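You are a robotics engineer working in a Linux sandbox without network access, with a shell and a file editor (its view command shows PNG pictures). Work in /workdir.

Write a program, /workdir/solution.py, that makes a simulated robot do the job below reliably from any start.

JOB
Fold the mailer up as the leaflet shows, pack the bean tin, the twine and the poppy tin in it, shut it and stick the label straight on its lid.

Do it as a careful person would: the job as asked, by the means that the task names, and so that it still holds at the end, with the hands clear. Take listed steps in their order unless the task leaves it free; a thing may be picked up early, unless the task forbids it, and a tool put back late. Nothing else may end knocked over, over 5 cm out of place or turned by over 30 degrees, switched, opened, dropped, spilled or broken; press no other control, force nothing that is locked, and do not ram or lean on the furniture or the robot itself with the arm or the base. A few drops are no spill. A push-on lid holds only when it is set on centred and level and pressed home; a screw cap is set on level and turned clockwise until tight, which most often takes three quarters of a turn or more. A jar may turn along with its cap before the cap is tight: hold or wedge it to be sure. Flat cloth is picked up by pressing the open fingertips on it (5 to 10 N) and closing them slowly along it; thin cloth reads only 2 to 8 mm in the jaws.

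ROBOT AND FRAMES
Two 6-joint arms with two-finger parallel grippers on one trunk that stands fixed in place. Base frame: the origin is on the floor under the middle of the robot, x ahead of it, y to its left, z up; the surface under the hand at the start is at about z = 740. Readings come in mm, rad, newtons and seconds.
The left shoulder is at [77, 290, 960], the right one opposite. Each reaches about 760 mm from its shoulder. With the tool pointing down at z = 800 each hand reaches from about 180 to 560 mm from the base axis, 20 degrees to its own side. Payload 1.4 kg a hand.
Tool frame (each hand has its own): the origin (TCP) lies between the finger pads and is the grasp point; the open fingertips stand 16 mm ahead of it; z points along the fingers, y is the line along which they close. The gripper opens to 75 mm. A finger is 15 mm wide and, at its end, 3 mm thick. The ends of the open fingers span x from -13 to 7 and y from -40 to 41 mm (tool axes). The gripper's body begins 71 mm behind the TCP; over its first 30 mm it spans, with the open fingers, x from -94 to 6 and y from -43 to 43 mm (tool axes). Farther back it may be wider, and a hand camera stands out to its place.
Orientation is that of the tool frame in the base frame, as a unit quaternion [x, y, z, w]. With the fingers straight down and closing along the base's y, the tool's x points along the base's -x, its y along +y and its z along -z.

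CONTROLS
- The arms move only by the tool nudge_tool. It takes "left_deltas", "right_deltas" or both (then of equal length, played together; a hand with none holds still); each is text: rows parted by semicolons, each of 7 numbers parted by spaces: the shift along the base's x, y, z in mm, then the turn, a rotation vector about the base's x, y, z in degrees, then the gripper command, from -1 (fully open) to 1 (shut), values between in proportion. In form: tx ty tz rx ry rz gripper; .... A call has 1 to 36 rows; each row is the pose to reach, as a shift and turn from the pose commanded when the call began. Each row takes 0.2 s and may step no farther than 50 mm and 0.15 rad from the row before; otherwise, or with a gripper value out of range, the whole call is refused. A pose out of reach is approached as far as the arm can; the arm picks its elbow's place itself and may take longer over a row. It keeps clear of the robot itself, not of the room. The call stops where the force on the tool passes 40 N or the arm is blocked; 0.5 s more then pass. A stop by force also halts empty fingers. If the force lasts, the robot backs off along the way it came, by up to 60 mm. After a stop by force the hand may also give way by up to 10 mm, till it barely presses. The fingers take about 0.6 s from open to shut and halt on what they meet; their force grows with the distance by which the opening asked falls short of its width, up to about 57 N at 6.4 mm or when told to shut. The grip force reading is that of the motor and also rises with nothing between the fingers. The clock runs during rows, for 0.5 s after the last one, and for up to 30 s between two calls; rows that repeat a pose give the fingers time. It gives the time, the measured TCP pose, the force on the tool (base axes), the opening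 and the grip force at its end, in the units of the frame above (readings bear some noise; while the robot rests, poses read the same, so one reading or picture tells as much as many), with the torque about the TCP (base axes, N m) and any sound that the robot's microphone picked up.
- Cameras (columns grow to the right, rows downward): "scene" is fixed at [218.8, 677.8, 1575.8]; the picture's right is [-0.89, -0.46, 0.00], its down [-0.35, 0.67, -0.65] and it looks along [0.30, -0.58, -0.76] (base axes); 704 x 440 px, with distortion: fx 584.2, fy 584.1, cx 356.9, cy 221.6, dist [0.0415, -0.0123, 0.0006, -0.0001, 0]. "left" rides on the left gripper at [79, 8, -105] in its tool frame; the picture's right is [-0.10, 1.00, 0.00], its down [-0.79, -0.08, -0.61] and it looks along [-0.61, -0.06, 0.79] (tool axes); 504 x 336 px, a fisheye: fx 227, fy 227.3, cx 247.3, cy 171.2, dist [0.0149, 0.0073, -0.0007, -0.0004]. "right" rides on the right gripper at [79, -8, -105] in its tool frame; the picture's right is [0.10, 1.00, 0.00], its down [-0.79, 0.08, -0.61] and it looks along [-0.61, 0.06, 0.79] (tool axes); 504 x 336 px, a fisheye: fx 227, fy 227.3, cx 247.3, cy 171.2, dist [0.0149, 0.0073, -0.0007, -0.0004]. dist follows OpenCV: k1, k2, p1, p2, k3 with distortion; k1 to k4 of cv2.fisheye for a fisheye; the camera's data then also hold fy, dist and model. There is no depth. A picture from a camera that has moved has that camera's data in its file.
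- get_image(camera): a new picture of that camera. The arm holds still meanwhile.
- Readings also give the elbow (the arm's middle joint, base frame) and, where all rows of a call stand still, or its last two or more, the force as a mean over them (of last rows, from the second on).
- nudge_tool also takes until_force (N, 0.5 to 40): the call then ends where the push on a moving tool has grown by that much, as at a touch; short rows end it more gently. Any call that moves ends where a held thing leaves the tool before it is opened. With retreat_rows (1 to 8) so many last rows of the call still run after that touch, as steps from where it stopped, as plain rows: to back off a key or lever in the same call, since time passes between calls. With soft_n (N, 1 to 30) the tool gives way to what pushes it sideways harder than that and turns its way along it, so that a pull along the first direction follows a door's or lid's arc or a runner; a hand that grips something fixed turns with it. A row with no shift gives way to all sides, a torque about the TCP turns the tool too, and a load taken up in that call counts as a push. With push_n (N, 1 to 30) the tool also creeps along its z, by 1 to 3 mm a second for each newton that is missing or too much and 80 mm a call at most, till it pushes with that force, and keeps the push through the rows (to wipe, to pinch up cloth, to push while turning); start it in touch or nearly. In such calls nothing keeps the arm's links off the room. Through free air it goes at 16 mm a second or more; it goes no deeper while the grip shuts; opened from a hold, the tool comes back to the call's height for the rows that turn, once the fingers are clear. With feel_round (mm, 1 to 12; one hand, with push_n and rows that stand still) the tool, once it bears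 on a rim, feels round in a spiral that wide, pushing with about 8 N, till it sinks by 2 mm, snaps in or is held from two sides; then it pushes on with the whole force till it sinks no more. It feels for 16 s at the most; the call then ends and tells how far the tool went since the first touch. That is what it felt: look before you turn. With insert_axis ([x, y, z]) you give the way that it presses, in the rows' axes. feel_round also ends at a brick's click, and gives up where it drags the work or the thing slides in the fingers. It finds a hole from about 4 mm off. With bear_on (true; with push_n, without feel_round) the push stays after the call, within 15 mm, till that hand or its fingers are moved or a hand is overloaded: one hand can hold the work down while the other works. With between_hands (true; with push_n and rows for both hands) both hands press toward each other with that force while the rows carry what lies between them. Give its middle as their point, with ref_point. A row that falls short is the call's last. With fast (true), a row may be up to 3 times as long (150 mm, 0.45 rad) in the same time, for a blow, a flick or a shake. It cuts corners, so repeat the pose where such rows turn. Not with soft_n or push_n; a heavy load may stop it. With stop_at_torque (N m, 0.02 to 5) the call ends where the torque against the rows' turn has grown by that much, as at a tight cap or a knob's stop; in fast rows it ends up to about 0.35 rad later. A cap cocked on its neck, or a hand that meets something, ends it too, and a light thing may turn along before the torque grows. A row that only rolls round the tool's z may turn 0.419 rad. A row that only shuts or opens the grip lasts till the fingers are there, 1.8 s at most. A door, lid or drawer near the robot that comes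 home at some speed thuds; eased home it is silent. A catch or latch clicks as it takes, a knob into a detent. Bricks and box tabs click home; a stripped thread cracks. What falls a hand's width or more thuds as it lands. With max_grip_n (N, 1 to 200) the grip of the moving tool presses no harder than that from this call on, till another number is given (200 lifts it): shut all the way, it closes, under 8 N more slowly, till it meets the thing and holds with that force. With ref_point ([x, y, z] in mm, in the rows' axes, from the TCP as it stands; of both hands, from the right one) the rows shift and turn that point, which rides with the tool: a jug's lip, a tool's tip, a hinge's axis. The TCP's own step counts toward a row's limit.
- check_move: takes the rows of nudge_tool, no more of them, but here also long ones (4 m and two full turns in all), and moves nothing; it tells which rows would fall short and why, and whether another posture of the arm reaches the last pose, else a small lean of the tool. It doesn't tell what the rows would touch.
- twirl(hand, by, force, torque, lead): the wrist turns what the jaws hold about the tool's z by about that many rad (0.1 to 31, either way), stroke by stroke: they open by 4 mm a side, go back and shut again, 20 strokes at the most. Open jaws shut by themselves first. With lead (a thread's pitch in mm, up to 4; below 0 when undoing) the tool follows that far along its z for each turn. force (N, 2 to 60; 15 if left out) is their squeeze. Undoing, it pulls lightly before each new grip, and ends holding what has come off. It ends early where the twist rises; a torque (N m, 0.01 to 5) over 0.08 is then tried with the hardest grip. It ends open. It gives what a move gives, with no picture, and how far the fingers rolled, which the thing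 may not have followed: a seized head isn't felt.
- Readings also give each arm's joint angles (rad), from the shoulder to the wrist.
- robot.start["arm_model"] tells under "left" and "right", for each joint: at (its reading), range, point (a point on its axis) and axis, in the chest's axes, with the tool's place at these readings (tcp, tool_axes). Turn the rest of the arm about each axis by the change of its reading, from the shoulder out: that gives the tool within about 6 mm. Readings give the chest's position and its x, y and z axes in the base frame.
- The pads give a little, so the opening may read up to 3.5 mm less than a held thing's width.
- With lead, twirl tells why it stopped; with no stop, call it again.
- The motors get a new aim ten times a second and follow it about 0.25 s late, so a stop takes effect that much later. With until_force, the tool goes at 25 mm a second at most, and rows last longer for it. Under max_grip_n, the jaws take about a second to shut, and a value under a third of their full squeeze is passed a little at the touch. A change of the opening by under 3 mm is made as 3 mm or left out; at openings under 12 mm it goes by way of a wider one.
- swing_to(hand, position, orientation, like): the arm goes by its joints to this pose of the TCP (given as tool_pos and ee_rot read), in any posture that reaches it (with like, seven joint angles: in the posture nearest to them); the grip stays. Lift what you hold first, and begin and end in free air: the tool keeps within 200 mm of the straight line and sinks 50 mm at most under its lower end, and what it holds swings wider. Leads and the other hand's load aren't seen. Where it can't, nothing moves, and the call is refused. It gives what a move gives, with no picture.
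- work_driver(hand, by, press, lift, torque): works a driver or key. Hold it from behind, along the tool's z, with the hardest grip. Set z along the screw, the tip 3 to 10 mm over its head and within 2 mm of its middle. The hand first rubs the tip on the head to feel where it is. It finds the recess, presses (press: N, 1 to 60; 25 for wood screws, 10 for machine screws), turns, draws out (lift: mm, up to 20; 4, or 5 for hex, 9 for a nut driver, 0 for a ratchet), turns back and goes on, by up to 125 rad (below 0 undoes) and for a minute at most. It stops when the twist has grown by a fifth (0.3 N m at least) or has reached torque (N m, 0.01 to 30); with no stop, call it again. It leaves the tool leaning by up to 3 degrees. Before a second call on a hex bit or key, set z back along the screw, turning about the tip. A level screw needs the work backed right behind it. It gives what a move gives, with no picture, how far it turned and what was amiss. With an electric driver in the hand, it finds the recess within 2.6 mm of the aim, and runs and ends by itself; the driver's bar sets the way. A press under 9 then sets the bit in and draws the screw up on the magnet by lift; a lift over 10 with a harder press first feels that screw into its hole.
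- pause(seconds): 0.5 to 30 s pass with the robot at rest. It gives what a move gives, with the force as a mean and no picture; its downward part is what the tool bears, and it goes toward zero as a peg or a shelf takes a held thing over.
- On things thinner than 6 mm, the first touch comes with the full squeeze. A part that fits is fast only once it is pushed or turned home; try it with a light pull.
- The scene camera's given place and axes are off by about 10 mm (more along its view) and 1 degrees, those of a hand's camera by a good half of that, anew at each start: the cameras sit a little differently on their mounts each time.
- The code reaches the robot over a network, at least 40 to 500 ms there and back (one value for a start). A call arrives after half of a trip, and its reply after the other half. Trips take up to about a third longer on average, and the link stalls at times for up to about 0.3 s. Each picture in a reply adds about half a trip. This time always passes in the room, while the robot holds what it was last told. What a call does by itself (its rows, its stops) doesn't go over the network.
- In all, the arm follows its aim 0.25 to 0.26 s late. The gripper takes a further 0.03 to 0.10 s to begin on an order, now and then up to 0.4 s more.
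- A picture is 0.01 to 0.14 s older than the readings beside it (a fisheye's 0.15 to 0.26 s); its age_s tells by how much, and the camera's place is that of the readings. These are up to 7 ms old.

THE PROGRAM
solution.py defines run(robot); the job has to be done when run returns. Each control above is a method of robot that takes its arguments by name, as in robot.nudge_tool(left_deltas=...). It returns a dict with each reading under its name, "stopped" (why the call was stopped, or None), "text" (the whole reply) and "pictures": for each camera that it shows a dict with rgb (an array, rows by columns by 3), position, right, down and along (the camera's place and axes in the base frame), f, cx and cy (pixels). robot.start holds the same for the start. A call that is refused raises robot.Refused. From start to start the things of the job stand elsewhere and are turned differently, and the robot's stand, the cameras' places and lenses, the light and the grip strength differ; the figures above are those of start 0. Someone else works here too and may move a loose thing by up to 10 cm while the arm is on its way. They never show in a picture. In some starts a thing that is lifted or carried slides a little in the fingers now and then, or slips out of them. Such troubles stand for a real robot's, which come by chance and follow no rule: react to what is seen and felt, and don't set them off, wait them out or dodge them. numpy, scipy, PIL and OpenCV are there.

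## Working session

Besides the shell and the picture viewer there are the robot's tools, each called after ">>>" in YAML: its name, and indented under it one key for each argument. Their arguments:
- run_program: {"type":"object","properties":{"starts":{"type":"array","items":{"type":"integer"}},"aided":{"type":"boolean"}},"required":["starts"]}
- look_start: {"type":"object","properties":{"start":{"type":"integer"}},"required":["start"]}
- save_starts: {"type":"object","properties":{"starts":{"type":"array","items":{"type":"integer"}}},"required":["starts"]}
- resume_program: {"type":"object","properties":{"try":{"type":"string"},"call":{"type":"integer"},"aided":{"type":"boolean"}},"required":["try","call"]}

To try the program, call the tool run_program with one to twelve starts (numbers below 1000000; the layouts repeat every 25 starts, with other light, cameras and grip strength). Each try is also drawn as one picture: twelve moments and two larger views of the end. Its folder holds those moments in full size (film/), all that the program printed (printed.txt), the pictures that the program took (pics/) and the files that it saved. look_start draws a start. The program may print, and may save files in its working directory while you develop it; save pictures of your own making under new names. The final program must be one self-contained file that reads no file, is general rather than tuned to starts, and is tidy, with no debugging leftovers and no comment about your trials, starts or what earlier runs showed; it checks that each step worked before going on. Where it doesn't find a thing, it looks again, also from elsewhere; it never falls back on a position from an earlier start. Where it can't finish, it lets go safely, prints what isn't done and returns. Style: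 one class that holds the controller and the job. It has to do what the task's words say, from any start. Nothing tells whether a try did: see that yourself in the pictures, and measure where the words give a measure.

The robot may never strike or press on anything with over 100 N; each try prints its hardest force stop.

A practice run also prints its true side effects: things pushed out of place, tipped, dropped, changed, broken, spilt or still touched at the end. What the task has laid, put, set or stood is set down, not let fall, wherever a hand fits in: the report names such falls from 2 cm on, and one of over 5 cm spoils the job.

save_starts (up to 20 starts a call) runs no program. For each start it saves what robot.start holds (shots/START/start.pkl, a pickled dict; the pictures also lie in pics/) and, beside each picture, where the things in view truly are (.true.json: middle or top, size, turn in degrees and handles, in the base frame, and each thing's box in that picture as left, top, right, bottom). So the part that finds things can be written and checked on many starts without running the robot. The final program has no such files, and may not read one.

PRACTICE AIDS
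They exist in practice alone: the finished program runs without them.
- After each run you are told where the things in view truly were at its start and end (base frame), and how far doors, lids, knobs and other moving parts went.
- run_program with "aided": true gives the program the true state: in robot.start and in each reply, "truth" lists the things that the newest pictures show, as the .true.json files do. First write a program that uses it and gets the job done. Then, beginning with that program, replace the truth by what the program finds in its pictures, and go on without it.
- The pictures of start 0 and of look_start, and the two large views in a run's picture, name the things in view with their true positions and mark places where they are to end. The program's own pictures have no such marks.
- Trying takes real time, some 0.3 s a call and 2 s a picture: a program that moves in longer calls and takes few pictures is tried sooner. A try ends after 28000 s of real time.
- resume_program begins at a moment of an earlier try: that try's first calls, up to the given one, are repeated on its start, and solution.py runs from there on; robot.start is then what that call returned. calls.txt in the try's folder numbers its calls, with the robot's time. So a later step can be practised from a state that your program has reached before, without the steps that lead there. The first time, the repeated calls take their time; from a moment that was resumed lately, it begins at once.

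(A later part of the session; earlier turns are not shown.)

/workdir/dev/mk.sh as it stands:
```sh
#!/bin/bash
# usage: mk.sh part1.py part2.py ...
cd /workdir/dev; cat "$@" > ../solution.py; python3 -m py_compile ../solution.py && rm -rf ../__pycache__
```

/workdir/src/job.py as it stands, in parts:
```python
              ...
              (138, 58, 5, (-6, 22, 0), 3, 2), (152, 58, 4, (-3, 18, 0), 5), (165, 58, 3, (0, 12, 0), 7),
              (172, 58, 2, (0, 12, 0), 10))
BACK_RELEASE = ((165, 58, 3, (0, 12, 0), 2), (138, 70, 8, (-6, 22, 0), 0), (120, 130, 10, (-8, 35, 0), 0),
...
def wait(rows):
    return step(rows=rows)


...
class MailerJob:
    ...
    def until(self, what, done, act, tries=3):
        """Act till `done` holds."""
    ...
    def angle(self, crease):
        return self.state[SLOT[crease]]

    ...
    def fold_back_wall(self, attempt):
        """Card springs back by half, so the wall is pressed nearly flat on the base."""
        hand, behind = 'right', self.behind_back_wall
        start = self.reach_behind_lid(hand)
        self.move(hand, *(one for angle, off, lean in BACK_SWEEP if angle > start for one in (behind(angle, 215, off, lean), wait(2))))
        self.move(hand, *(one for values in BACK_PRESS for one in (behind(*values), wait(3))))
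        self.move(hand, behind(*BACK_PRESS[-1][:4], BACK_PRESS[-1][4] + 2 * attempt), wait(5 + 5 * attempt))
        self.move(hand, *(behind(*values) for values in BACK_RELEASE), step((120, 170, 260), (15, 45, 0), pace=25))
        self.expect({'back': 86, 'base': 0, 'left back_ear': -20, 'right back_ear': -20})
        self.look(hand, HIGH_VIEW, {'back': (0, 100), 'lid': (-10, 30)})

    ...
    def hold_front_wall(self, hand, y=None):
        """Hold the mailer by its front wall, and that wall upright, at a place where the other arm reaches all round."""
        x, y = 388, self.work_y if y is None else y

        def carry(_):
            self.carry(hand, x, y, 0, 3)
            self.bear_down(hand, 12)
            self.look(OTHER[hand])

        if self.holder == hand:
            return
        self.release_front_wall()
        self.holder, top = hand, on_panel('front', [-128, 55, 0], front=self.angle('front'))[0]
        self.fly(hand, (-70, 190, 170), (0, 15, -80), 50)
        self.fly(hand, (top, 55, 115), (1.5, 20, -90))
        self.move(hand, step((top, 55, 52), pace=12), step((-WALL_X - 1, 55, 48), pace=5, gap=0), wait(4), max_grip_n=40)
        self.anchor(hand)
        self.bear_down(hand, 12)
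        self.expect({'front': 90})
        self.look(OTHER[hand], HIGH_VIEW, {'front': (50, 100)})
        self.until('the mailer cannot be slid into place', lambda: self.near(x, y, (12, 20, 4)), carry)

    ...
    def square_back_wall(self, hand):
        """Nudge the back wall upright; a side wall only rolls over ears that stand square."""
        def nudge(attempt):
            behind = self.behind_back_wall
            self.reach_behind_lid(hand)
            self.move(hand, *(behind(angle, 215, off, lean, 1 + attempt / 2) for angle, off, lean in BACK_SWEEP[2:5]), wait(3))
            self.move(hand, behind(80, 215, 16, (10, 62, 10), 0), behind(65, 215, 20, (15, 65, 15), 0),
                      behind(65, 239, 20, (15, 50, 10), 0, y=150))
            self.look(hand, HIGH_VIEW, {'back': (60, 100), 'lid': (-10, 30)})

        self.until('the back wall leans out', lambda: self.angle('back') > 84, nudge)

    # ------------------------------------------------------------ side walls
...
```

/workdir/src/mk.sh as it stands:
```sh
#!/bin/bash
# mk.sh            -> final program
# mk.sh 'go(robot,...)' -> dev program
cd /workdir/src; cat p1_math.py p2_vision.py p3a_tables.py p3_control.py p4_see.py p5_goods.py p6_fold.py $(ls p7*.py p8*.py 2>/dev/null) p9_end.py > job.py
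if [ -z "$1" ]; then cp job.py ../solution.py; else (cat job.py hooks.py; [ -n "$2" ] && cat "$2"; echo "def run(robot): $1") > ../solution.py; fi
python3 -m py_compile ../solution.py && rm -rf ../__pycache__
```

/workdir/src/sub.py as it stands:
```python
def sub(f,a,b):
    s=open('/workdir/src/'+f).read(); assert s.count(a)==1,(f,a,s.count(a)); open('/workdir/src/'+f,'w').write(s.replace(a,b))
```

```bash
cd /workdir/src; cat > /tmp/e.py <<'E'
import sys; sys.path.insert(0,'/workdir/src')
from sub import sub
sub('p6_fold.py','''        self.until('the back wall leans out', lambda: self.angle('back') > 84, nudge)
''','''        for attempt, enough in enumerate((84, 82, 80)):
            if self.angle('back') < enough:
                nudge(attempt)
''')
sub('p6_fold.py','wait(5 + 5 * attempt))','wait(8 + 5 * attempt))')
sub('p3a_tables.py','(172, 58, 2, (0, 12, 0), 10))','(172, 58, 2, (0, 12, 0), 11))')
sub('p6_fold.py','''        x, y = 388, self.work_y if y is None else y
''','''        x, y = np.clip(self.table.near + 64, 388, 396), self.work_y if y is None else y
''')
E
python3 /tmp/e.py; ./mk.sh; python3 - <<'E'
import ast,re,collections
src=open('/workdir/src/job.py').read(); t=ast.parse(src)
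names=[n.name for n in ast.walk(t) if isinstance(n,ast.FunctionDef)]+[x.id for n in t.body if isinstance(n,ast.Assign) for tt in n.targets for x in ast.walk(tt) if isinstance(x,ast.Name)]
print('unused',[n for n in set(names) if len(re.findall(r'\b'+n+r'\b',src))<2])
for f in ast.walk(t):
    if isinstance(f,ast.FunctionDef):
        st={x.id for x in ast.walk(f) if isinstance(x,ast.Name) and isinstance(x.ctx,ast.Store)}|{a.arg for a in f.args.args}
        ld={x.id for x in ast.walk(f) if isinstance(x,ast.Name) and isinstance(x.ctx,ast.Load)}
        u=st-ld-{'_','self'}
        if u: print(f.name,u)
print(len(src.split('\n')),max(map(len,src.split('\n'))))
E
./mk.sh "go(robot,until=$(( $(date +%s) + 9000 )))"
```

```text
unused ['__init__', 'WALL_HEIGHT', 'run']
peel_label {'turn'}
2139 151
```

>>> run_program:
  starts: [12,13,14,15,16,17,60,57]
  aided: true

```text
start 12: the program ran to its end; ended at 1271 s after 497 calls; force stops 7, the hardest at 50 N; side effects: none; picture: runs/103_start12/film.png
truly, at the start (base frame, mm): mailer middle [410.0, -110.0, 741.0], turned -88.0 degrees; bean tin middle [542.0, -328.0, 748.0], turned 78.0 degrees; mailer inside top [414.0, -110.0, 743.0], turned -88.0 degrees; twine middle [484.0, -429.0, 749.0], turned -5.0 degrees; poppy tin middle [294.0, -391.0, 748.0], turned -119.0 degrees; label middle [453.0, 305.0, 815.0], turned -69.0 degrees; mailer left front ear middle [309.0, 8.0, 741.0], turned to 0.0 degrees (shut 90.0, open 0.0); mailer right inner wall middle [419.0, -324.0, 742.0], turned to 0.0 degrees (shut 90.0, open 0.0); mailer right wall top middle [417.0, -285.0, 741.0], turned to 0.0 degrees (shut 90.0, open 0.0); mailer right front ear middle [318.0, -237.0, 741.0], turned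 to -0.0 degrees (shut 90.0, open 0.0); mailer right outer wall middle [415.0, -245.0, 741.0], turned to 0.0 degrees (shut 90.0, open 0.0); mailer front wall middle [312.0, -114.0, 741.0], turned to 0.0 degrees (shut 90.0, open 0.0); mailer left outer wall middle [405.0, 24.0, 742.0], turned to 0.0 degrees (shut 90.0, open 0.0); mailer left wall top middle [403.0, 64.0, 742.0], turned to 0.0 degrees (shut 90.0, open 0.0); mailer left inner wall middle [402.0, 103.0, 742.0], turned to 0.0 degrees (shut 90.0, open 0.0); mailer right back ear middle [512.0, -229.0, 741.0], turned to 0.0 degrees (shut 90.0, open 0.0)
truly, at the end (base frame, mm): mailer middle [399.0, -47.0, 741.0], turned -92.0 degrees; bean tin middle [542.0, -328.0, 748.0], turned 78.0 degrees; mailer inside top [403.0, -47.0, 743.0], turned -92.0 degrees; poppy tin middle [294.0, -391.0, 748.0], turned -119.0 degrees; label middle [453.0, 305.0, 815.0], turned -69.0 degrees; mailer tuck flap middle [489.0, -49.0, 965.0], turned to -0.3 degrees (shut 90.0, open 0.0); mailer left lid wing middle [480.0, 66.0, 874.0], turned to 0.0 degrees (shut 90.0, open 0.0); mailer lid middle [477.0, -49.0, 873.0], turned to -0.1 degrees (shut 90.0, open 0.0); mailer left front ear middle [356.0, 49.0, 784.0], turned to 90.3 degrees (shut 90.0, open 0.0); mailer right lid wing middle [474.0, -163.0, 873.0], turned to -0.8 degrees (shut 90.0, open 0.0); mailer front wall middle [326.0, -45.0, 776.0], turned to 72.0 degrees (shut 90.0, open 0.0); mailer right inner wall middle [395.0, -203.0, 798.0], turned to 3.0 degrees (shut 90.0, open 0.0); mailer left back ear middle [440.0, 45.0, 780.0], turned to 94.5 degrees (shut 90.0, open 0.0); mailer back wall middle [465.0, -48.0, 778.0], turned to 82.9 degrees (shut 90.0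, open 0.0); mailer right front ear middle [350.0, -140.0, 784.0], turned to 90.6 degrees (shut 90.0, open 0.0); mailer left outer wall middle [403.0, 88.0, 742.0], turned to 0.1 degrees (shut 90.0, open 0.0)
truly, parts that move: mailer left front ear turns from 90 (shut) to 0 (open) degrees: 0 at the start, 0 to 156.7 on the way, 90.3 at the end; mailer right inner wall turns from 90 (shut) to 0 (open) degrees: 0 at the start, -14.7 to 52 on the way, 3 at the end; mailer right wall top turns from 90 (shut) to 0 (open) degrees: 0 at the start, -1.2 to 155.6 on the way, 93.2 at the end; mailer right front ear turns from 90 (shut) to 0 (open) degrees: -0 at the start, -0 to 156.9 on the way, 90.6 at the end; mailer right outer wall turns from 90 (shut) to 0 (open) degrees: 0 at the start, 0 to 91.1 on the way, 12.5 at the end; mailer front wall turns from 90 (shut) to 0 (open) degrees: 0 at the start, 0 to 126.7 on the way, 72 at the end; mailer left outer wall turns from 90 (shut) to 0 (open) degrees: 0 at the start, -1 to 0.6 on the way, 0.1 at the end; mailer left wall top turns from 90 (shut) to 0 (open) degrees: 0 at the start, -5.4 to 0.9 on the way, -1.2 at the end
Setback in the right wall: the right strip does not rise.
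Setback in the right wall: the right strip does not rise.
Not done: the right wall, the left wall, packing, the wings, shutting the lid, laying the label, pressing the label on.

start 13: the program ran to its end; ended at 1495 s after 718 calls; force stops 0; side effects: none; picture: runs/103_start13/film.png
truly, at the start (base frame, mm): mailer middle [403.0, -38.0, 741.0], turned -72.0 degrees; bean tin middle [620.0, -352.0, 748.0], turned -98.0 degrees; mailer inside top [407.0, -37.0, 743.0], turned -72.0 degrees; twine middle [323.0, -277.0, 749.0], turned -92.0 degrees; poppy tin middle [319.0, -384.0, 748.0], turned 54.0 degrees; label middle [586.0, 312.0, 815.0], turned -111.0 degrees; mailer left front ear middle [274.0, 49.0, 741.0], turned to -0.0 degrees (shut 90.0, open 0.0); mailer left outer wall middle [362.0, 91.0, 741.0], turned to 0.0 degrees (shut 90.0, open 0.0); mailer left wall top middle [350.0, 128.0, 741.0], turned to 0.0 degrees (shut 90.0, open 0.0); mailer front wall middle [310.0, -68.0, 741.0], turned to 0.0 degrees (shut 90.0, open 0.0); mailer left inner wall middle [338.0, 166.0, 741.0], turned to 0.0 degrees (shut 90.0, open 0.0); mailer right front ear middle [349.0, -184.0, 741.0], turned to -0.0 degrees (shut 90.0, open 0.0); mailer left back ear middle [458.0, 108.0, 741.0], turned to 0.0 degrees (shut 90.0, open 0.0); mailer right wall top middle [457.0, -204.0, 741.0], turned to 0.0 degrees (shut 90.0, open 0.0); mailer right outer wall middle [445.0, -166.0, 741.0], turned to -0.0 degrees (shut 90.0, open 0.0); mailer right inner wall middle [469.0, -242.0, 741.0], turned to 0.0 degrees (shut 90.0, open 0.0)
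truly, at the end (base frame, mm): label middle [383.0, -15.0, 814.0], turned -88.0 degrees; mailer right wall top middle [386.0, -116.0, 815.0], turned to 80.3 degrees (shut 90.0, open 0.0); mailer right outer wall middle [386.0, -119.0, 778.0], turned to 89.7 degrees (shut 90.0, open 0.0); mailer right inner wall middle [386.0, -112.0, 780.0], turned to 99.1 degrees (shut 90.0, open 0.0); mailer lid middle [382.0, -21.0, 812.0], turned to 91.2 degrees (shut 90.0, open 0.0); mailer front wall middle [320.0, -23.0, 778.0], turned to 89.3 degrees (shut 90.0, open 0.0); new foam ring middle [365.0, 600.0, 754.0], turned 0.0 degrees; mailer left wall top middle [379.0, 74.0, 815.0], turned to 80.0 degrees (shut 90.0, open 0.0); scrap tray middle [525.0, 490.0, 752.0], turned -90.0 degrees; mailer left inner wall middle [379.0, 70.0, 780.0], turned to 99.4 degrees (shut 90.0, open 0.0); mailer left outer wall middle [379.0, 78.0, 778.0], turned to 89.7 degrees (shut 90.0, open 0.0); label feeder middle [621.0, 299.0, 777.0], turned -111.0 degrees
truly, parts that move: mailer left front ear turns from 90 (shut) to 0 (open) degrees: -0 at the start, -0 to 158.5 on the way, 89.6 at the end; mailer left outer wall turns from 90 (shut) to 0 (open) degrees: 0 at the start, -0.9 to 90.3 on the way, 89.7 at the end; mailer left wall top turns from 90 (shut) to 0 (open) degrees: 0 at the start, -5.3 to 98.3 on the way, 80 at the end; mailer front wall turns from 90 (shut) to 0 (open) degrees: 0 at the start, 0 to 126.8 on the way, 89.3 at the end; mailer left inner wall turns from 90 (shut) to 0 (open) degrees: 0 at the start, 0 to 109.7 on the way, 99.4 at the end; mailer right front ear turns from 90 (shut) to 0 (open) degrees: -0 at the start, -0 to 157.1 on the way, 89.6 at the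 end; mailer left back ear turns from 90 (shut) to 0 (open) degrees: 0 at the start, -30.7 to 165.9 on the way, 89.6 at the end; mailer right wall top turns from 90 (shut) to 0 (open) degrees: 0 at the start, -0.9 to 96.9 on the way, 80.3 at the end

start 14: the program ran to its end; ended at 1854 s after 830 calls; force stops 2, the hardest at 40 N; side effects: none; picture: runs/103_start14/film.png
truly, at the start (base frame, mm): mailer middle [374.0, -34.0, 741.0], turned -86.0 degrees; bean tin middle [539.0, -339.0, 748.0], turned -24.0 degrees; mailer inside top [378.0, -34.0, 743.0], turned -86.0 degrees; twine middle [294.0, -371.0, 749.0], turned 0.0 degrees; poppy tin middle [427.0, -368.0, 748.0], turned -144.0 degrees; label middle [505.0, 222.0, 815.0], turned -86.0 degrees; mailer right inner wall middle [391.0, -247.0, 741.0], turned to 0.0 degrees (shut 90.0, open 0.0); mailer right wall top middle [388.0, -208.0, 741.0], turned to 0.0 degrees (shut 90.0, open 0.0); mailer right front ear middle [288.0, -164.0, 741.0], turned to -0.0 degrees (shut 90.0, open 0.0); mailer right outer wall middle [385.0, -169.0, 741.0], turned to -0.0 degrees (shut 90.0, open 0.0); mailer left inner wall middle [358.0, 179.0, 741.0], turned to 0.0 degrees (shut 90.0, open 0.0); mailer right back ear middle [480.0, -149.0, 741.0], turned to 0.0 degrees (shut 90.0, open 0.0); scrap tray middle [475.0, 540.0, 752.0], turned -90.0 degrees; mailer front wall middle [277.0, -42.0, 741.0], turned to 0.0 degrees (shut 90.0, open 0.0); new foam ring middle [315.0, 650.0, 754.0], turned 0.0 degrees; mailer left wall top middle [361.0, 140.0, 741.0], turned to 0.0 degrees (shut 90.0, open 0.0)
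truly, at the end (base frame, mm): mailer middle [396.0, -193.0, 741.0], turned -91.0 degrees; bean tin middle [539.0, -339.0, 748.0], turned -24.0 degrees; mailer inside top [400.0, -194.0, 743.0], turned -91.0 degrees; twine middle [294.0, -371.0, 749.0], turned 0.0 degrees; poppy tin middle [504.0, -406.0, 748.0], turned -180.0 degrees; label middle [496.0, 253.0, 816.0], turned -103.0 degrees; mailer tuck flap middle [467.0, -195.0, 967.0], turned to -0.4 degrees (shut 90.0, open 0.0); mailer right wall top middle [394.0, -289.0, 815.0], turned to 81.2 degrees (shut 90.0, open 0.0); mailer right lid wing middle [461.0, -309.0, 874.0], turned to -0.6 degrees (shut 90.0, open 0.0); mailer lid middle [463.0, -195.0, 874.0], turned to -0.5 degrees (shut 90.0, open 0.0); mailer right front ear middle [359.0, -288.0, 778.0], turned to 89.5 degrees (shut 90.0, open 0.0); mailer left lid wing middle [437.0, -109.0, 876.0], turned to 93.7 degrees (shut 90.0, open 0.0); mailer front wall middle [333.0, -192.0, 778.0], turned to 87.9 degrees (shut 90.0, open 0.0); mailer right inner wall middle [395.0, -285.0, 780.0], turned to 98.2 degrees (shut 90.0, open 0.0); mailer right outer wall middle [394.0, -292.0, 778.0], turned to 89.7 degrees (shut 90.0, open 0.0); mailer back wall middle [459.0, -195.0, 778.0], turned to 88.1 degrees (shut 90.0, open 0.0)
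truly, parts that move: mailer right inner wall turns from 90 (shut) to 0 (open) degrees: 0 at the start, 0 to 107.3 on the way, 98.2 at the end; mailer right wall top turns from 90 (shut) to 0 (open) degrees: 0 at the start, -0.5 to 98.2 on the way, 81.2 at the end; mailer right front ear turns from 90 (shut) to 0 (open) degrees: -0 at the start, -0 to 156.8 on the way, 89.5 at the end; mailer right outer wall turns from 90 (shut) to 0 (open) degrees: -0 at the start, -0.1 to 90.3 on the way, 89.7 at the end; mailer left inner wall turns from 90 (shut) to 0 (open) degrees: 0 at the start, 0 to 51.6 on the way, 27.8 at the end; mailer right back ear turns from 90 (shut) to 0 (open) degrees: 0 at the start, -49.7 to 159.1 on the way, 89.6 at the end; mailer front wall turns from 90 (shut) to 0 (open) degrees: 0 at the start, 0 to 121.6 on the way, 87.9 at the end; mailer left wall top turns from 90 (shut) to 0 (open) degrees: 0 at the start, -5.4 to 8.4 on the way, -1.1 at the end
Setback in the ears: the left back ear is not in.
Setback in the left wall: the left strip does not rise.
Setback in the left wall: the left strip does not rise.
Not done: the left wall, packing, the wings, shutting the lid, laying the label, pressing the label on.

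start 15: the program ran to its end; ended at 1212 s after 555 calls; force stops 0; side effects: sp poppy on the floor; sp twine on the floor; picture: runs/103_start15/film.png
truly, at the start (base frame, mm): mailer middle [479.0, 32.0, 741.0], turned 147.0 degrees; bean tin middle [572.0, -301.0, 748.0], turned -137.0 degrees; mailer inside top [476.0, 29.0, 743.0], turned 147.0 degrees; twine middle [748.0, -407.0, 749.0], turned 10.0 degrees; poppy tin middle [473.0, -449.0, 748.0], turned -24.0 degrees; label middle [604.0, 260.0, 815.0], turned -92.0 degrees; new foam ring middle [415.0, 600.0, 754.0], turned 0.0 degrees; scrap tray middle [575.0, 490.0, 752.0], turned -90.0 degrees; mailer right front ear middle [428.0, 180.0, 741.0], turned to -0.0 degrees (shut 90.0, open 0.0); mailer right inner wall middle [298.0, 148.0, 741.0], turned to -0.0 degrees (shut 90.0, open 0.0); label feeder middle [642.0, 258.0, 777.0], turned -92.0 degrees; mailer right wall top middle [331.0, 126.0, 741.0], turned to -0.0 degrees (shut 90.0, open 0.0); cat fountain bowl middle [545.0, 750.0, 789.0], turned -90.0 degrees; clogged foam ring middle [675.0, 610.0, 754.0], turned 0.0 degrees; mailer right outer wall middle [365.0, 105.0, 741.0], turned to -0.0 degrees (shut 90.0, open 0.0); mailer tuck flap middle [324.0, -210.0, 741.0], turned to -0.0 degrees (shut 90.0, open 0.0)
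truly, at the end (base frame, mm): mailer middle [408.0, -43.0, 741.0], turned -90.0 degrees; bean tin middle [433.0, -73.0, 751.0], turned -89.0 degrees; mailer inside top [412.0, -43.0, 743.0], turned -90.0 degrees; label middle [604.0, 260.0, 815.0], turned -92.0 degrees; mailer left lid wing middle [471.0, 72.0, 875.0], turned to 0.3 degrees (shut 90.0, open 0.0); mailer left wall top middle [408.0, 52.0, 815.0], turned to 79.9 degrees (shut 90.0, open 0.0); mailer tuck flap middle [473.0, -43.0, 967.0], turned to -0.2 degrees (shut 90.0, open 0.0); mailer left front ear middle [373.0, 52.0, 777.0], turned to 89.6 degrees (shut 90.0, open 0.0); mailer left outer wall middle [408.0, 56.0, 778.0], turned to 89.7 degrees (shut 90.0, open 0.0); mailer left inner wall middle [408.0, 49.0, 780.0], turned to 99.5 degrees (shut 90.0, open 0.0); mailer left back ear middle [442.0, 52.0, 777.0], turned to 89.6 degrees (shut 90.0, open 0.0); mailer lid middle [471.0, -43.0, 874.0], turned to -0.1 degrees (shut 90.0, open 0.0); mailer right lid wing middle [471.0, -157.0, 875.0], turned to -1.3 degrees (shut 90.0, open 0.0); mailer front wall middle [346.0, -43.0, 778.0], turned to 89.1 degrees (shut 90.0, open 0.0); mailer back wall middle [470.0, -43.0, 778.0], turned to 89.2 degrees (shut 90.0, open 0.0); mailer right wall top middle [407.0, -138.0, 815.0], turned to 80.2 degrees (shut 90.0, open 0.0)
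truly, parts that move: mailer right front ear turns from 90 (shut) to 0 (open) degrees: -0 at the start, -0 to 155.9 on the way, 89.6 at the end; mailer right inner wall turns from 90 (shut) to 0 (open) degrees: -0 at the start, -0 to 106.6 on the way, 99.2 at the end; mailer right wall top turns from 90 (shut) to 0 (open) degrees: -0 at the start, -0.9 to 98.2 on the way, 80.2 at the end; mailer right outer wall turns from 90 (shut) to 0 (open) degrees: -0 at the start, -0.1 to 90.4 on the way, 89.7 at the end; mailer tuck flap turns from 90 (shut) to 0 (open) degrees: -0 at the start, -0.3 to 0.3 on the way, -0.2 at the end; mailer front wall turns from 90 (shut) to 0 (open) degrees: 0 at the start, 0 to 129.1 on the way, 89.1 at the end; mailer lid turns from 90 (shut) to 0 (open) degrees: -0 at the start, -1.4 to 8 on the way, -0.1 at the end; mailer right lid wing turns from 90 (shut) to 0 (open) degrees: 0 at the start, -1.5 to 0.1 on the way, -1.3 at the end
Setback in packing: the twine is not found.
Setback in packing: the twine is not found.
Not done: packing, the wings, shutting the lid, laying the label, pressing the label on.

start 16: the program ran to its end; ended at 1554 s after 688 calls; force stops 0; side effects: none; picture: runs/103_start16/film.png
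truly, at the start (base frame, mm): mailer middle [352.0, 28.0, 741.0], turned -101.0 degrees; bean tin middle [472.0, -199.0, 748.0], turned 95.0 degrees; mailer inside top [356.0, 27.0, 743.0], turned -101.0 degrees; twine middle [270.0, -282.0, 749.0], turned 104.0 degrees; poppy tin middle [504.0, -345.0, 748.0], turned -82.0 degrees; label middle [446.0, 335.0, 815.0], turned -98.0 degrees; mailer front wall middle [256.0, 45.0, 741.0], turned to 0.0 degrees (shut 90.0, open 0.0); mailer left front ear middle [280.0, 166.0, 741.0], turned to -0.0 degrees (shut 90.0, open 0.0); mailer left outer wall middle [377.0, 160.0, 741.0], turned to 0.0 degrees (shut 90.0, open 0.0); mailer left wall top middle [384.0, 200.0, 741.0], turned to 0.0 degrees (shut 90.0, open 0.0); mailer right inner wall middle [313.0, -183.0, 741.0], turned to 0.0 degrees (shut 90.0, open 0.0); mailer right wall top middle [321.0, -144.0, 741.0], turned to 0.0 degrees (shut 90.0, open 0.0); mailer back wall middle [449.0, 10.0, 741.0], turned to -0.0 degrees (shut 90.0, open 0.0); mailer left back ear middle [470.0, 131.0, 741.0], turned to 0.0 degrees (shut 90.0, open 0.0); mailer right outer wall middle [328.0, -105.0, 741.0], turned to -0.0 degrees (shut 90.0, open 0.0); mailer left inner wall middle [392.0, 238.0, 741.0], turned to 0.0 degrees (shut 90.0, open 0.0)
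truly, at the end (base frame, mm): label middle [481.0, -36.0, 814.0], turned -117.0 degrees; mailer right wall top middle [437.0, -120.0, 815.0], turned to 81.2 degrees (shut 90.0, open 0.0); mailer right outer wall middle [436.0, -123.0, 778.0], turned to 89.7 degrees (shut 90.0, open 0.0); mailer right inner wall middle [439.0, -117.0, 780.0], turned to 98.2 degrees (shut 90.0, open 0.0); mailer lid middle [482.0, -36.0, 812.0], turned to 91.2 degrees (shut 90.0, open 0.0); mailer front wall middle [427.0, -7.0, 778.0], turned to 89.3 degrees (shut 90.0, open 0.0); label feeder middle [483.0, 330.0, 777.0], turned -98.0 degrees; new foam ring middle [315.0, 650.0, 754.0], turned 0.0 degrees; scrap tray middle [475.0, 540.0, 752.0], turned -90.0 degrees; mailer left wall top middle [526.0, 48.0, 815.0], turned to 80.3 degrees (shut 90.0, open 0.0); mailer left inner wall middle [524.0, 45.0, 780.0], turned to 99.1 degrees (shut 90.0, open 0.0); mailer left outer wall middle [527.0, 51.0, 778.0], turned to 89.7 degrees (shut 90.0, open 0.0)
truly, parts that move: mailer front wall turns from 90 (shut) to 0 (open) degrees: 0 at the start, 0 to 120.5 on the way, 89.3 at the end; mailer left front ear turns from 90 (shut) to 0 (open) degrees: -0 at the start, -0 to 157.6 on the way, 89.6 at the end; mailer left outer wall turns from 90 (shut) to 0 (open) degrees: 0 at the start, -1 to 90.3 on the way, 89.7 at the end; mailer left wall top turns from 90 (shut) to 0 (open) degrees: 0 at the start, -5.5 to 98.4 on the way, 80.3 at the end; mailer right inner wall turns from 90 (shut) to 0 (open) degrees: 0 at the start, 0 to 107.8 on the way, 98.2 at the end; mailer right wall top turns from 90 (shut) to 0 (open) degrees: 0 at the start, -0.6 to 98.2 on the way, 81.2 at the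 end; mailer back wall turns from 90 (shut) to 0 (open) degrees: -0 at the start, -0 to 151 on the way, 91 at the end; mailer left back ear turns from 90 (shut) to 0 (open) degrees: 0 at the start, -35.5 to 166.3 on the way, 89.6 at the end

start 17: the program ran to its end; ended at 1381 s after 643 calls; force stops 0; side effects: none; picture: runs/103_start17/film.png
truly, at the start (base frame, mm): mailer middle [326.0, 69.0, 741.0], turned -98.0 degrees; bean tin middle [310.0, -238.0, 748.0], turned 13.0 degrees; mailer inside top [330.0, 68.0, 743.0], turned -98.0 degrees; twine middle [587.0, -163.0, 749.0], turned -139.0 degrees; poppy tin middle [427.0, -207.0, 748.0], turned 16.0 degrees; label middle [514.0, 426.0, 815.0], turned -72.0 degrees; mailer left outer wall middle [344.0, 203.0, 741.0], turned to 0.0 degrees (shut 90.0, open 0.0); mailer left front ear middle [247.0, 204.0, 741.0], turned to -0.0 degrees (shut 90.0, open 0.0); mailer right inner wall middle [297.0, -143.0, 741.0], turned to 0.0 degrees (shut 90.0, open 0.0); mailer front wall middle [229.0, 82.0, 741.0], turned to 0.0 degrees (shut 90.0, open 0.0); mailer left wall top middle [350.0, 242.0, 741.0], turned to 0.0 degrees (shut 90.0, open 0.0); mailer right wall top middle [302.0, -104.0, 741.0], turned to 0.0 degrees (shut 90.0, open 0.0); mailer right back ear middle [405.0, -66.0, 741.0], turned to 0.0 degrees (shut 90.0, open 0.0); mailer left back ear middle [438.0, 177.0, 741.0], turned to 0.0 degrees (shut 90.0, open 0.0); mailer back wall middle [423.0, 56.0, 741.0], turned to -0.0 degrees (shut 90.0, open 0.0); mailer right outer wall middle [307.0, -65.0, 741.0], turned to 0.0 degrees (shut 90.0, open 0.0)
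truly, at the end (base frame, mm): label middle [374.0, -19.0, 814.0], turned -90.0 degrees; mailer right wall top middle [372.0, -119.0, 815.0], turned to 86.2 degrees (shut 90.0, open 0.0); mailer right outer wall middle [372.0, -122.0, 778.0], turned to 89.6 degrees (shut 90.0, open 0.0); mailer right inner wall middle [372.0, -115.0, 779.0], turned to 93.3 degrees (shut 90.0, open 0.0); mailer lid middle [375.0, -24.0, 812.0], turned to 91.2 degrees (shut 90.0, open 0.0); mailer front wall middle [313.0, -22.0, 778.0], turned to 89.3 degrees (shut 90.0, open 0.0); mailer left wall top middle [377.0, 71.0, 815.0], turned to 81.6 degrees (shut 90.0, open 0.0); label feeder middle [549.0, 437.0, 777.0], turned -72.0 degrees; mailer left inner wall middle [377.0, 68.0, 780.0], turned to 97.8 degrees (shut 90.0, open 0.0); mailer left outer wall middle [377.0, 75.0, 778.0], turned to 89.7 degrees (shut 90.0, open 0.0); scrap tray middle [475.0, 640.0, 752.0], turned -90.0 degrees; new foam ring middle [315.0, 750.0, 754.0], turned 0.0 degrees
truly, parts that move: mailer left outer wall turns from 90 (shut) to 0 (open) degrees: 0 at the start, -1 to 90.4 on the way, 89.7 at the end; mailer left front ear turns from 90 (shut) to 0 (open) degrees: -0 at the start, -0 to 155.8 on the way, 89.6 at the end; mailer right inner wall turns from 90 (shut) to 0 (open) degrees: 0 at the start, 0 to 111.3 on the way, 93.3 at the end; mailer front wall turns from 90 (shut) to 0 (open) degrees: 0 at the start, 0 to 129.3 on the way, 89.3 at the end; mailer left wall top turns from 90 (shut) to 0 (open) degrees: 0 at the start, -5.3 to 98.4 on the way, 81.6 at the end; mailer right wall top turns from 90 (shut) to 0 (open) degrees: 0 at the start, -1.4 to 98.2 on the way, 86.2 at the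 end; mailer right back ear turns from 90 (shut) to 0 (open) degrees: 0 at the start, -45.3 to 158.2 on the way, 89.6 at the end; mailer left back ear turns from 90 (shut) to 0 (open) degrees: 0 at the start, -24.1 to 160.4 on the way, 89.6 at the end

start 60: the program ran to its end; ended at 1378 s after 621 calls; force stops 0; side effects: none; picture: runs/103_start60/film.png
truly, at the start (base frame, mm): mailer middle [423.0, 41.0, 741.0], turned -91.0 degrees; bean tin middle [364.0, -299.0, 748.0], turned -119.0 degrees; mailer inside top [427.0, 41.0, 743.0], turned -91.0 degrees; twine middle [490.0, -283.0, 749.0], turned 148.0 degrees; poppy tin middle [539.0, -181.0, 748.0], turned -108.0 degrees; label middle [574.0, 404.0, 815.0], turned -80.0 degrees; mailer front wall middle [325.0, 42.0, 741.0], turned to 0.0 degrees (shut 90.0, open 0.0); mailer left front ear middle [327.0, 165.0, 741.0], turned to -0.0 degrees (shut 90.0, open 0.0); mailer right inner wall middle [420.0, -173.0, 741.0], turned to 0.0 degrees (shut 90.0, open 0.0); mailer right wall top middle [421.0, -134.0, 741.0], turned to 0.0 degrees (shut 90.0, open 0.0); mailer right front ear middle [325.0, -81.0, 741.0], turned to -0.0 degrees (shut 90.0, open 0.0); mailer right outer wall middle [421.0, -94.0, 741.0], turned to 0.0 degrees (shut 90.0, open 0.0); mailer left outer wall middle [424.0, 176.0, 741.0], turned to 0.0 degrees (shut 90.0, open 0.0); mailer left wall top middle [425.0, 216.0, 741.0], turned to 0.0 degrees (shut 90.0, open 0.0); mailer left inner wall middle [425.0, 255.0, 741.0], turned to 0.0 degrees (shut 90.0, open 0.0); mailer right back ear middle [518.0, -83.0, 741.0], turned to 0.0 degrees (shut 90.0, open 0.0)
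truly, at the end (base frame, mm): label middle [361.0, -30.0, 814.0], turned -90.0 degrees; mailer right wall top middle [360.0, -125.0, 815.0], turned to 80.2 degrees (shut 90.0, open 0.0); mailer right outer wall middle [360.0, -128.0, 778.0], turned to 89.7 degrees (shut 90.0, open 0.0); mailer right inner wall middle [360.0, -121.0, 780.0], turned to 99.1 degrees (shut 90.0, open 0.0); mailer lid middle [362.0, -29.0, 812.0], turned to 91.1 degrees (shut 90.0, open 0.0); mailer front wall middle [300.0, -29.0, 778.0], turned to 89.3 degrees (shut 90.0, open 0.0); mailer left wall top middle [362.0, 66.0, 815.0], turned to 80.4 degrees (shut 90.0, open 0.0); mailer left inner wall middle [362.0, 62.0, 780.0], turned to 98.9 degrees (shut 90.0, open 0.0); mailer left outer wall middle [362.0, 69.0, 778.0], turned to 89.7 degrees (shut 90.0, open 0.0); new foam ring middle [415.0, 700.0, 754.0], turned 0.0 degrees; label feeder middle [610.0, 411.0, 777.0], turned -79.0 degrees; scrap tray middle [575.0, 590.0, 752.0], turned -90.0 degrees
truly, parts that move: mailer front wall turns from 90 (shut) to 0 (open) degrees: 0 at the start, 0 to 126.2 on the way, 89.3 at the end; mailer left front ear turns from 90 (shut) to 0 (open) degrees: -0 at the start, -0 to 156.1 on the way, 89.6 at the end; mailer right inner wall turns from 90 (shut) to 0 (open) degrees: 0 at the start, 0 to 109.3 on the way, 99.1 at the end; mailer right wall top turns from 90 (shut) to 0 (open) degrees: 0 at the start, -0.5 to 98.2 on the way, 80.2 at the end; mailer right front ear turns from 90 (shut) to 0 (open) degrees: -0 at the start, -0 to 156.5 on the way, 89.6 at the end; mailer right outer wall turns from 90 (shut) to 0 (open) degrees: 0 at the start, 0 to 90.3 on the way, 89.7 at the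 end; mailer left outer wall turns from 90 (shut) to 0 (open) degrees: 0 at the start, -0.9 to 90.4 on the way, 89.7 at the end; mailer left wall top turns from 90 (shut) to 0 (open) degrees: 0 at the start, -5.3 to 98.3 on the way, 80.4 at the end

start 57: the program ran to its end; ended at 1440 s after 680 calls; force stops 0; side effects: none; picture: runs/103_start57/film.png
truly, at the start (base frame, mm): mailer middle [421.0, -37.0, 741.0], turned -89.0 degrees; bean tin middle [421.0, -383.0, 748.0], turned -120.0 degrees; mailer inside top [425.0, -37.0, 743.0], turned -89.0 degrees; twine middle [679.0, -358.0, 749.0], turned -129.0 degrees; poppy tin middle [572.0, -266.0, 748.0], turned -148.0 degrees; label middle [507.0, 372.0, 815.0], turned -76.0 degrees; mailer right front ear middle [327.0, -162.0, 741.0], turned to -0.0 degrees (shut 90.0, open 0.0); mailer right inner wall middle [426.0, -251.0, 741.0], turned to 0.0 degrees (shut 90.0, open 0.0); mailer right wall top middle [425.0, -212.0, 741.0], turned to 0.0 degrees (shut 90.0, open 0.0); mailer right outer wall middle [424.0, -172.0, 741.0], turned to 0.0 degrees (shut 90.0, open 0.0); mailer front wall middle [323.0, -40.0, 741.0], turned to 0.0 degrees (shut 90.0, open 0.0); label feeder middle [543.0, 381.0, 777.0], turned -76.0 degrees; mailer right back ear middle [521.0, -157.0, 741.0], turned to 0.0 degrees (shut 90.0, open 0.0); new foam ring middle [415.0, 650.0, 754.0], turned 0.0 degrees; mailer left inner wall middle [416.0, 177.0, 741.0], turned to 0.0 degrees (shut 90.0, open 0.0); scrap tray middle [575.0, 540.0, 752.0], turned -90.0 degrees
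truly, at the end (base frame, mm): label middle [371.0, -28.0, 814.0], turned -89.0 degrees; mailer right wall top middle [372.0, -123.0, 815.0], turned to 88.9 degrees (shut 90.0, open 0.0); mailer right outer wall middle [372.0, -126.0, 778.0], turned to 89.6 degrees (shut 90.0, open 0.0); mailer right lid wing middle [373.0, -115.0, 785.0], turned to 89.2 degrees (shut 90.0, open 0.0); mailer right inner wall middle [371.0, -119.0, 779.0], turned to 90.5 degrees (shut 90.0, open 0.0); mailer lid middle [370.0, -28.0, 812.0], turned to 91.2 degrees (shut 90.0, open 0.0); mailer front wall middle [308.0, -29.0, 778.0], turned to 89.3 degrees (shut 90.0, open 0.0); mailer left wall top middle [368.0, 67.0, 815.0], turned to 80.5 degrees (shut 90.0, open 0.0); label feeder middle [543.0, 381.0, 777.0], turned -77.0 degrees; new foam ring middle [415.0, 650.0, 754.0], turned 0.0 degrees; mailer left inner wall middle [368.0, 64.0, 780.0], turned to 98.8 degrees (shut 90.0, open 0.0); mailer left outer wall middle [368.0, 71.0, 778.0], turned to 89.7 degrees (shut 90.0, open 0.0); scrap tray middle [575.0, 540.0, 752.0], turned -90.0 degrees
truly, parts that move: mailer right front ear turns from 90 (shut) to 0 (open) degrees: -0 at the start, -0 to 156.5 on the way, 89.6 at the end; mailer right inner wall turns from 90 (shut) to 0 (open) degrees: 0 at the start, 0 to 105.3 on the way, 90.5 at the end; mailer right wall top turns from 90 (shut) to 0 (open) degrees: 0 at the start, -0.6 to 98.1 on the way, 88.9 at the end; mailer right outer wall turns from 90 (shut) to 0 (open) degrees: 0 at the start, 0 to 89.8 on the way, 89.6 at the end; mailer front wall turns from 90 (shut) to 0 (open) degrees: 0 at the start, 0 to 126.5 on the way, 89.3 at the end; mailer right back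 ear turns from 90 (shut) to 0 (open) degrees: 0 at the start, -47.2 to 160 on the way, 89.6 at the end; mailer left inner wall turns from 90 (shut) to 0 (open) degrees: 0 at the start, 0 to 114 on the way, 98.8 at the end; mailer left wall top turns from 90 (shut) to 0 (open) degrees: 0 at the start, -5.3 to 98.2 on the way, 80.5 at the end
```

```bash
cd /workdir; grep -m1 near= runs/103_start12/dbg.txt; sed -n '/MARK fold_ears/,$p' runs/103_start12/dbg.txt | cut -c1-200 | head -48; grep -E "spot twine" runs/103_start12/dbg.txt | cut -c1-160
```

```text
namespace(near=np.float64(212.0), right=np.float64(-500.0), far=np.float64(718.0))
MARK fold_ears call 335 real 861
338 raise_strip r [-14. 236.   5.] err [-2. -4.  2.] op 0 Rinner=24
339 raise_strip r [-12.  50. 124.] err [-0. -3. -2.] op 0 Rinner=44 Rtop=10 Router=89
340 raise_strip r [ -8. 235.  83.] err [ 4.  5. -7.] op 0 Rinner=24 Rtop=1 Router=43
344 LOOK r 518 0.85 Router=41 Rinner=30 back=64 | off: Rinner+6 x-2 y+2 | 
346 reach_behind_lid r [212.  59. 138.] err [ -6.  -3. -11.] op 0 
347 nudge r [ 40.  61. 217.] err [ 3. -1.  3.] op 0 front=92 tuck=-2 lid=6 back=92 yaw=-2 tilt=3
348 nudge r [185. 150. 212.] err [ 5. -0.  4.] op 0 front=89 lid=1 tilt=0
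352 LOOK r 433 0.84 back=90 lid=2 | off: Lbe+7 x-3 | 
   >> 357 ['stopped in row 13 (right hand): the force on the tool passed its limit at 42 N (the readings are from after the stop); the commanded pose is now the measured one']
358 press_again l [-58.  75.  45.] err [ 2. 19. -3.] op 3 F [-2.  4. 16.] Rtop=80 Rfe=104 Router=91 Rinner=3 Rbe=94 back=84 x=392 y=-36 yaw=2
   >> 359 ['stopped in row 6 (right hand): the force on the tool passed its limit at 50 N (the readings are from after the stop); the commanded pose is now the measured one']
360 press_again l [-58.  75.  45.] err [ 2. 19. -3.] op 3 F [-1.  3. 16.] Rtop=86
361 seat_strip r [ 0. 74. 73.] err [ 12. -22.  39.] op 0 Rtop=90 Rfe=97
362 seat_strip r [-1. 62. 79.] err [ 11. -34.  45.] op 29 Rtop=92
363 seat_strip r [ 1. 74. 72.] err [ 13. -22.  40.] op 0 Rtop=95
364 seat_strip r [-1. 76. 69.] err [ 11. -20.  38.] op 0 F [-6.  2. 35.] Rtop=97 Rbe=92 back=86
365 seat_strip r [ 1. 74. 70.] err [ 13. -22.  39.] op 0 F [-12.   6.  34.] Rtop=99 Rfe=95
366 seat_strip r [ 0. 73. 70.] err [ 12. -23.  39.] op 0 F [-10.   4.  34.] 
367 seat_strip r [ 0. 72. 70.] err [ 12. -23.  39.] op 0 F [-11.   3.  32.] Rfe=92
368 seat_strip r [ 3. 64. 71.] err [ 15. -31.  40.] op 30 Rtop=95 Rinner=6 Rfe=89 Router=84 Rbe=89
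   >> 369 ['stopped in row 5 (right hand): the force on the tool passed its limit at 44 N (the readings are from after the stop); the commanded pose is now the measured one']
370 press_again l [-58.  75.  45.] err [ 2. 19. -3.] op 3 F [-3.  4. 14.] Rtop=98 Rinner=4 Router=73
   >> 371 ['stopped in row 8 (right hand): the force on the tool passed its limit at 41 N (the readings are from after the stop); the commanded pose is now the measured one']
372 press_again l [-58.  74.  45.] err [ 2. 19. -3.] op 3 F [-2.  4. 15.] 
   >> 373 ['stopped in row 8 (right hand): the force on the tool passed its limit at 40 N (the readings are from after the stop); the commanded pose is now the measured one']
374 press_again l [-58.  75.  45.] err [ 2. 19. -3.] op 3 F [-2.  3. 18.] 
   >> 375 ['stopped in row 8 (right hand): the force on the tool passed its limit at 40 N (the readings are from after the stop); the commanded pose is now the measured one']
376 press_again l [-57.  75.  45.] err [ 2. 19. -3.] op 3 F [-2.  5. 16.] 
377 seat_strip r [ 7. 82. 68.] err [ 19. -13.  37.] op 0 F [-11.   4.  37.] 
378 seat_strip r [ 9. 95. 74.] err [21. -1. 43.] op 29 
379 seat_strip r [12. 89. 70.] err [24. -7. 38.] op 0 Rtop=109 Rinner=-9 Router=70 Rbe=87
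380 seat_strip r [ 9. 91. 67.] err [21. -5. 36.] op 0 F [-8.  4. 36.] Rtop=112 Rinner=-12
   >> 381 ['stopped in row 3 (right hand): the force on the tool passed its limit at 43 N (the readings are from after the stop); the commanded pose is now the measured one']
382 press_again l [-57.  74.  45.] err [ 3. 18. -3.] op 3 F [ 4. -1. 16.] Rtop=103 Rinner=0 Router=68 Rbe=92
383 seat_strip r [11. 89. 67.] err [23. -6. 36.] op 0 F [-10.   6.  36.] Rtop=114 Rinner=-14
384 seat_strip r [12. 91. 67.] err [24. -4. 36.] op 0 F [-9.  5. 35.] Rbe=87
385 seat_strip r [-11. 124.  23.] err [ 1. 29. -8.] op 29 Rinner=18 Router=0 Rtop=148 Rfe=144 Rbe=99 back=91 x=390
386 seat_strip r [-19. 100.  24.] err [-7.  5. -8.] op 0 Rfe=100 Router=2
387 seat_strip r [-23. 101.  20.] err [-11.   6. -11.] op 0 F [ 4. -2.  3.] Router=0 Rtop=150
388 seat_strip r [-24. 102.  15.] err [-12.   7. -16.] op 0 F [-2.  5.  6.] Rfe=106 Rtop=155 Rbe=107
389 seat_strip r [-27. 108.  14.] err [-15.  13. -17.] op 0 F [-2.  7.  7.] back=89
390 seat_strip r [-29. 114.  15.] err [-17.  19. -16.] op 0 F [-3.  8.  8.] 
391 seat_strip r [-28. 132.  23.] err [-16.  36.  -8.] op 29 Rbe=105
392 seat_strip r [-23. 102.  18.] err [-11.   6. -14.] op 0 
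393 seat_strip r [-28. 103.  16.] err [-16.   7. -15.] op 0 F [ 4. -3.  2.] 
394 seat_strip r [-28. 102.  13.] err [-16.   7. -18.] op 0 F [-5.  5.  7.] Rfe=108 Rbe=108
395 seat_strip r [-30. 108.  13.] err [-18.  13. -18.] op 0 F [-5.  7.  6.] 
64 spot twine scene (array([ 472. , -427.8]), 10, np.float64(3.8)) err (array([-0.5,  1.1]), 16)
66 spot twine right (array([ 473.5, -428.6]), 67, np.float64(1.3)) err (array([1. , 0.3]), 72)
```

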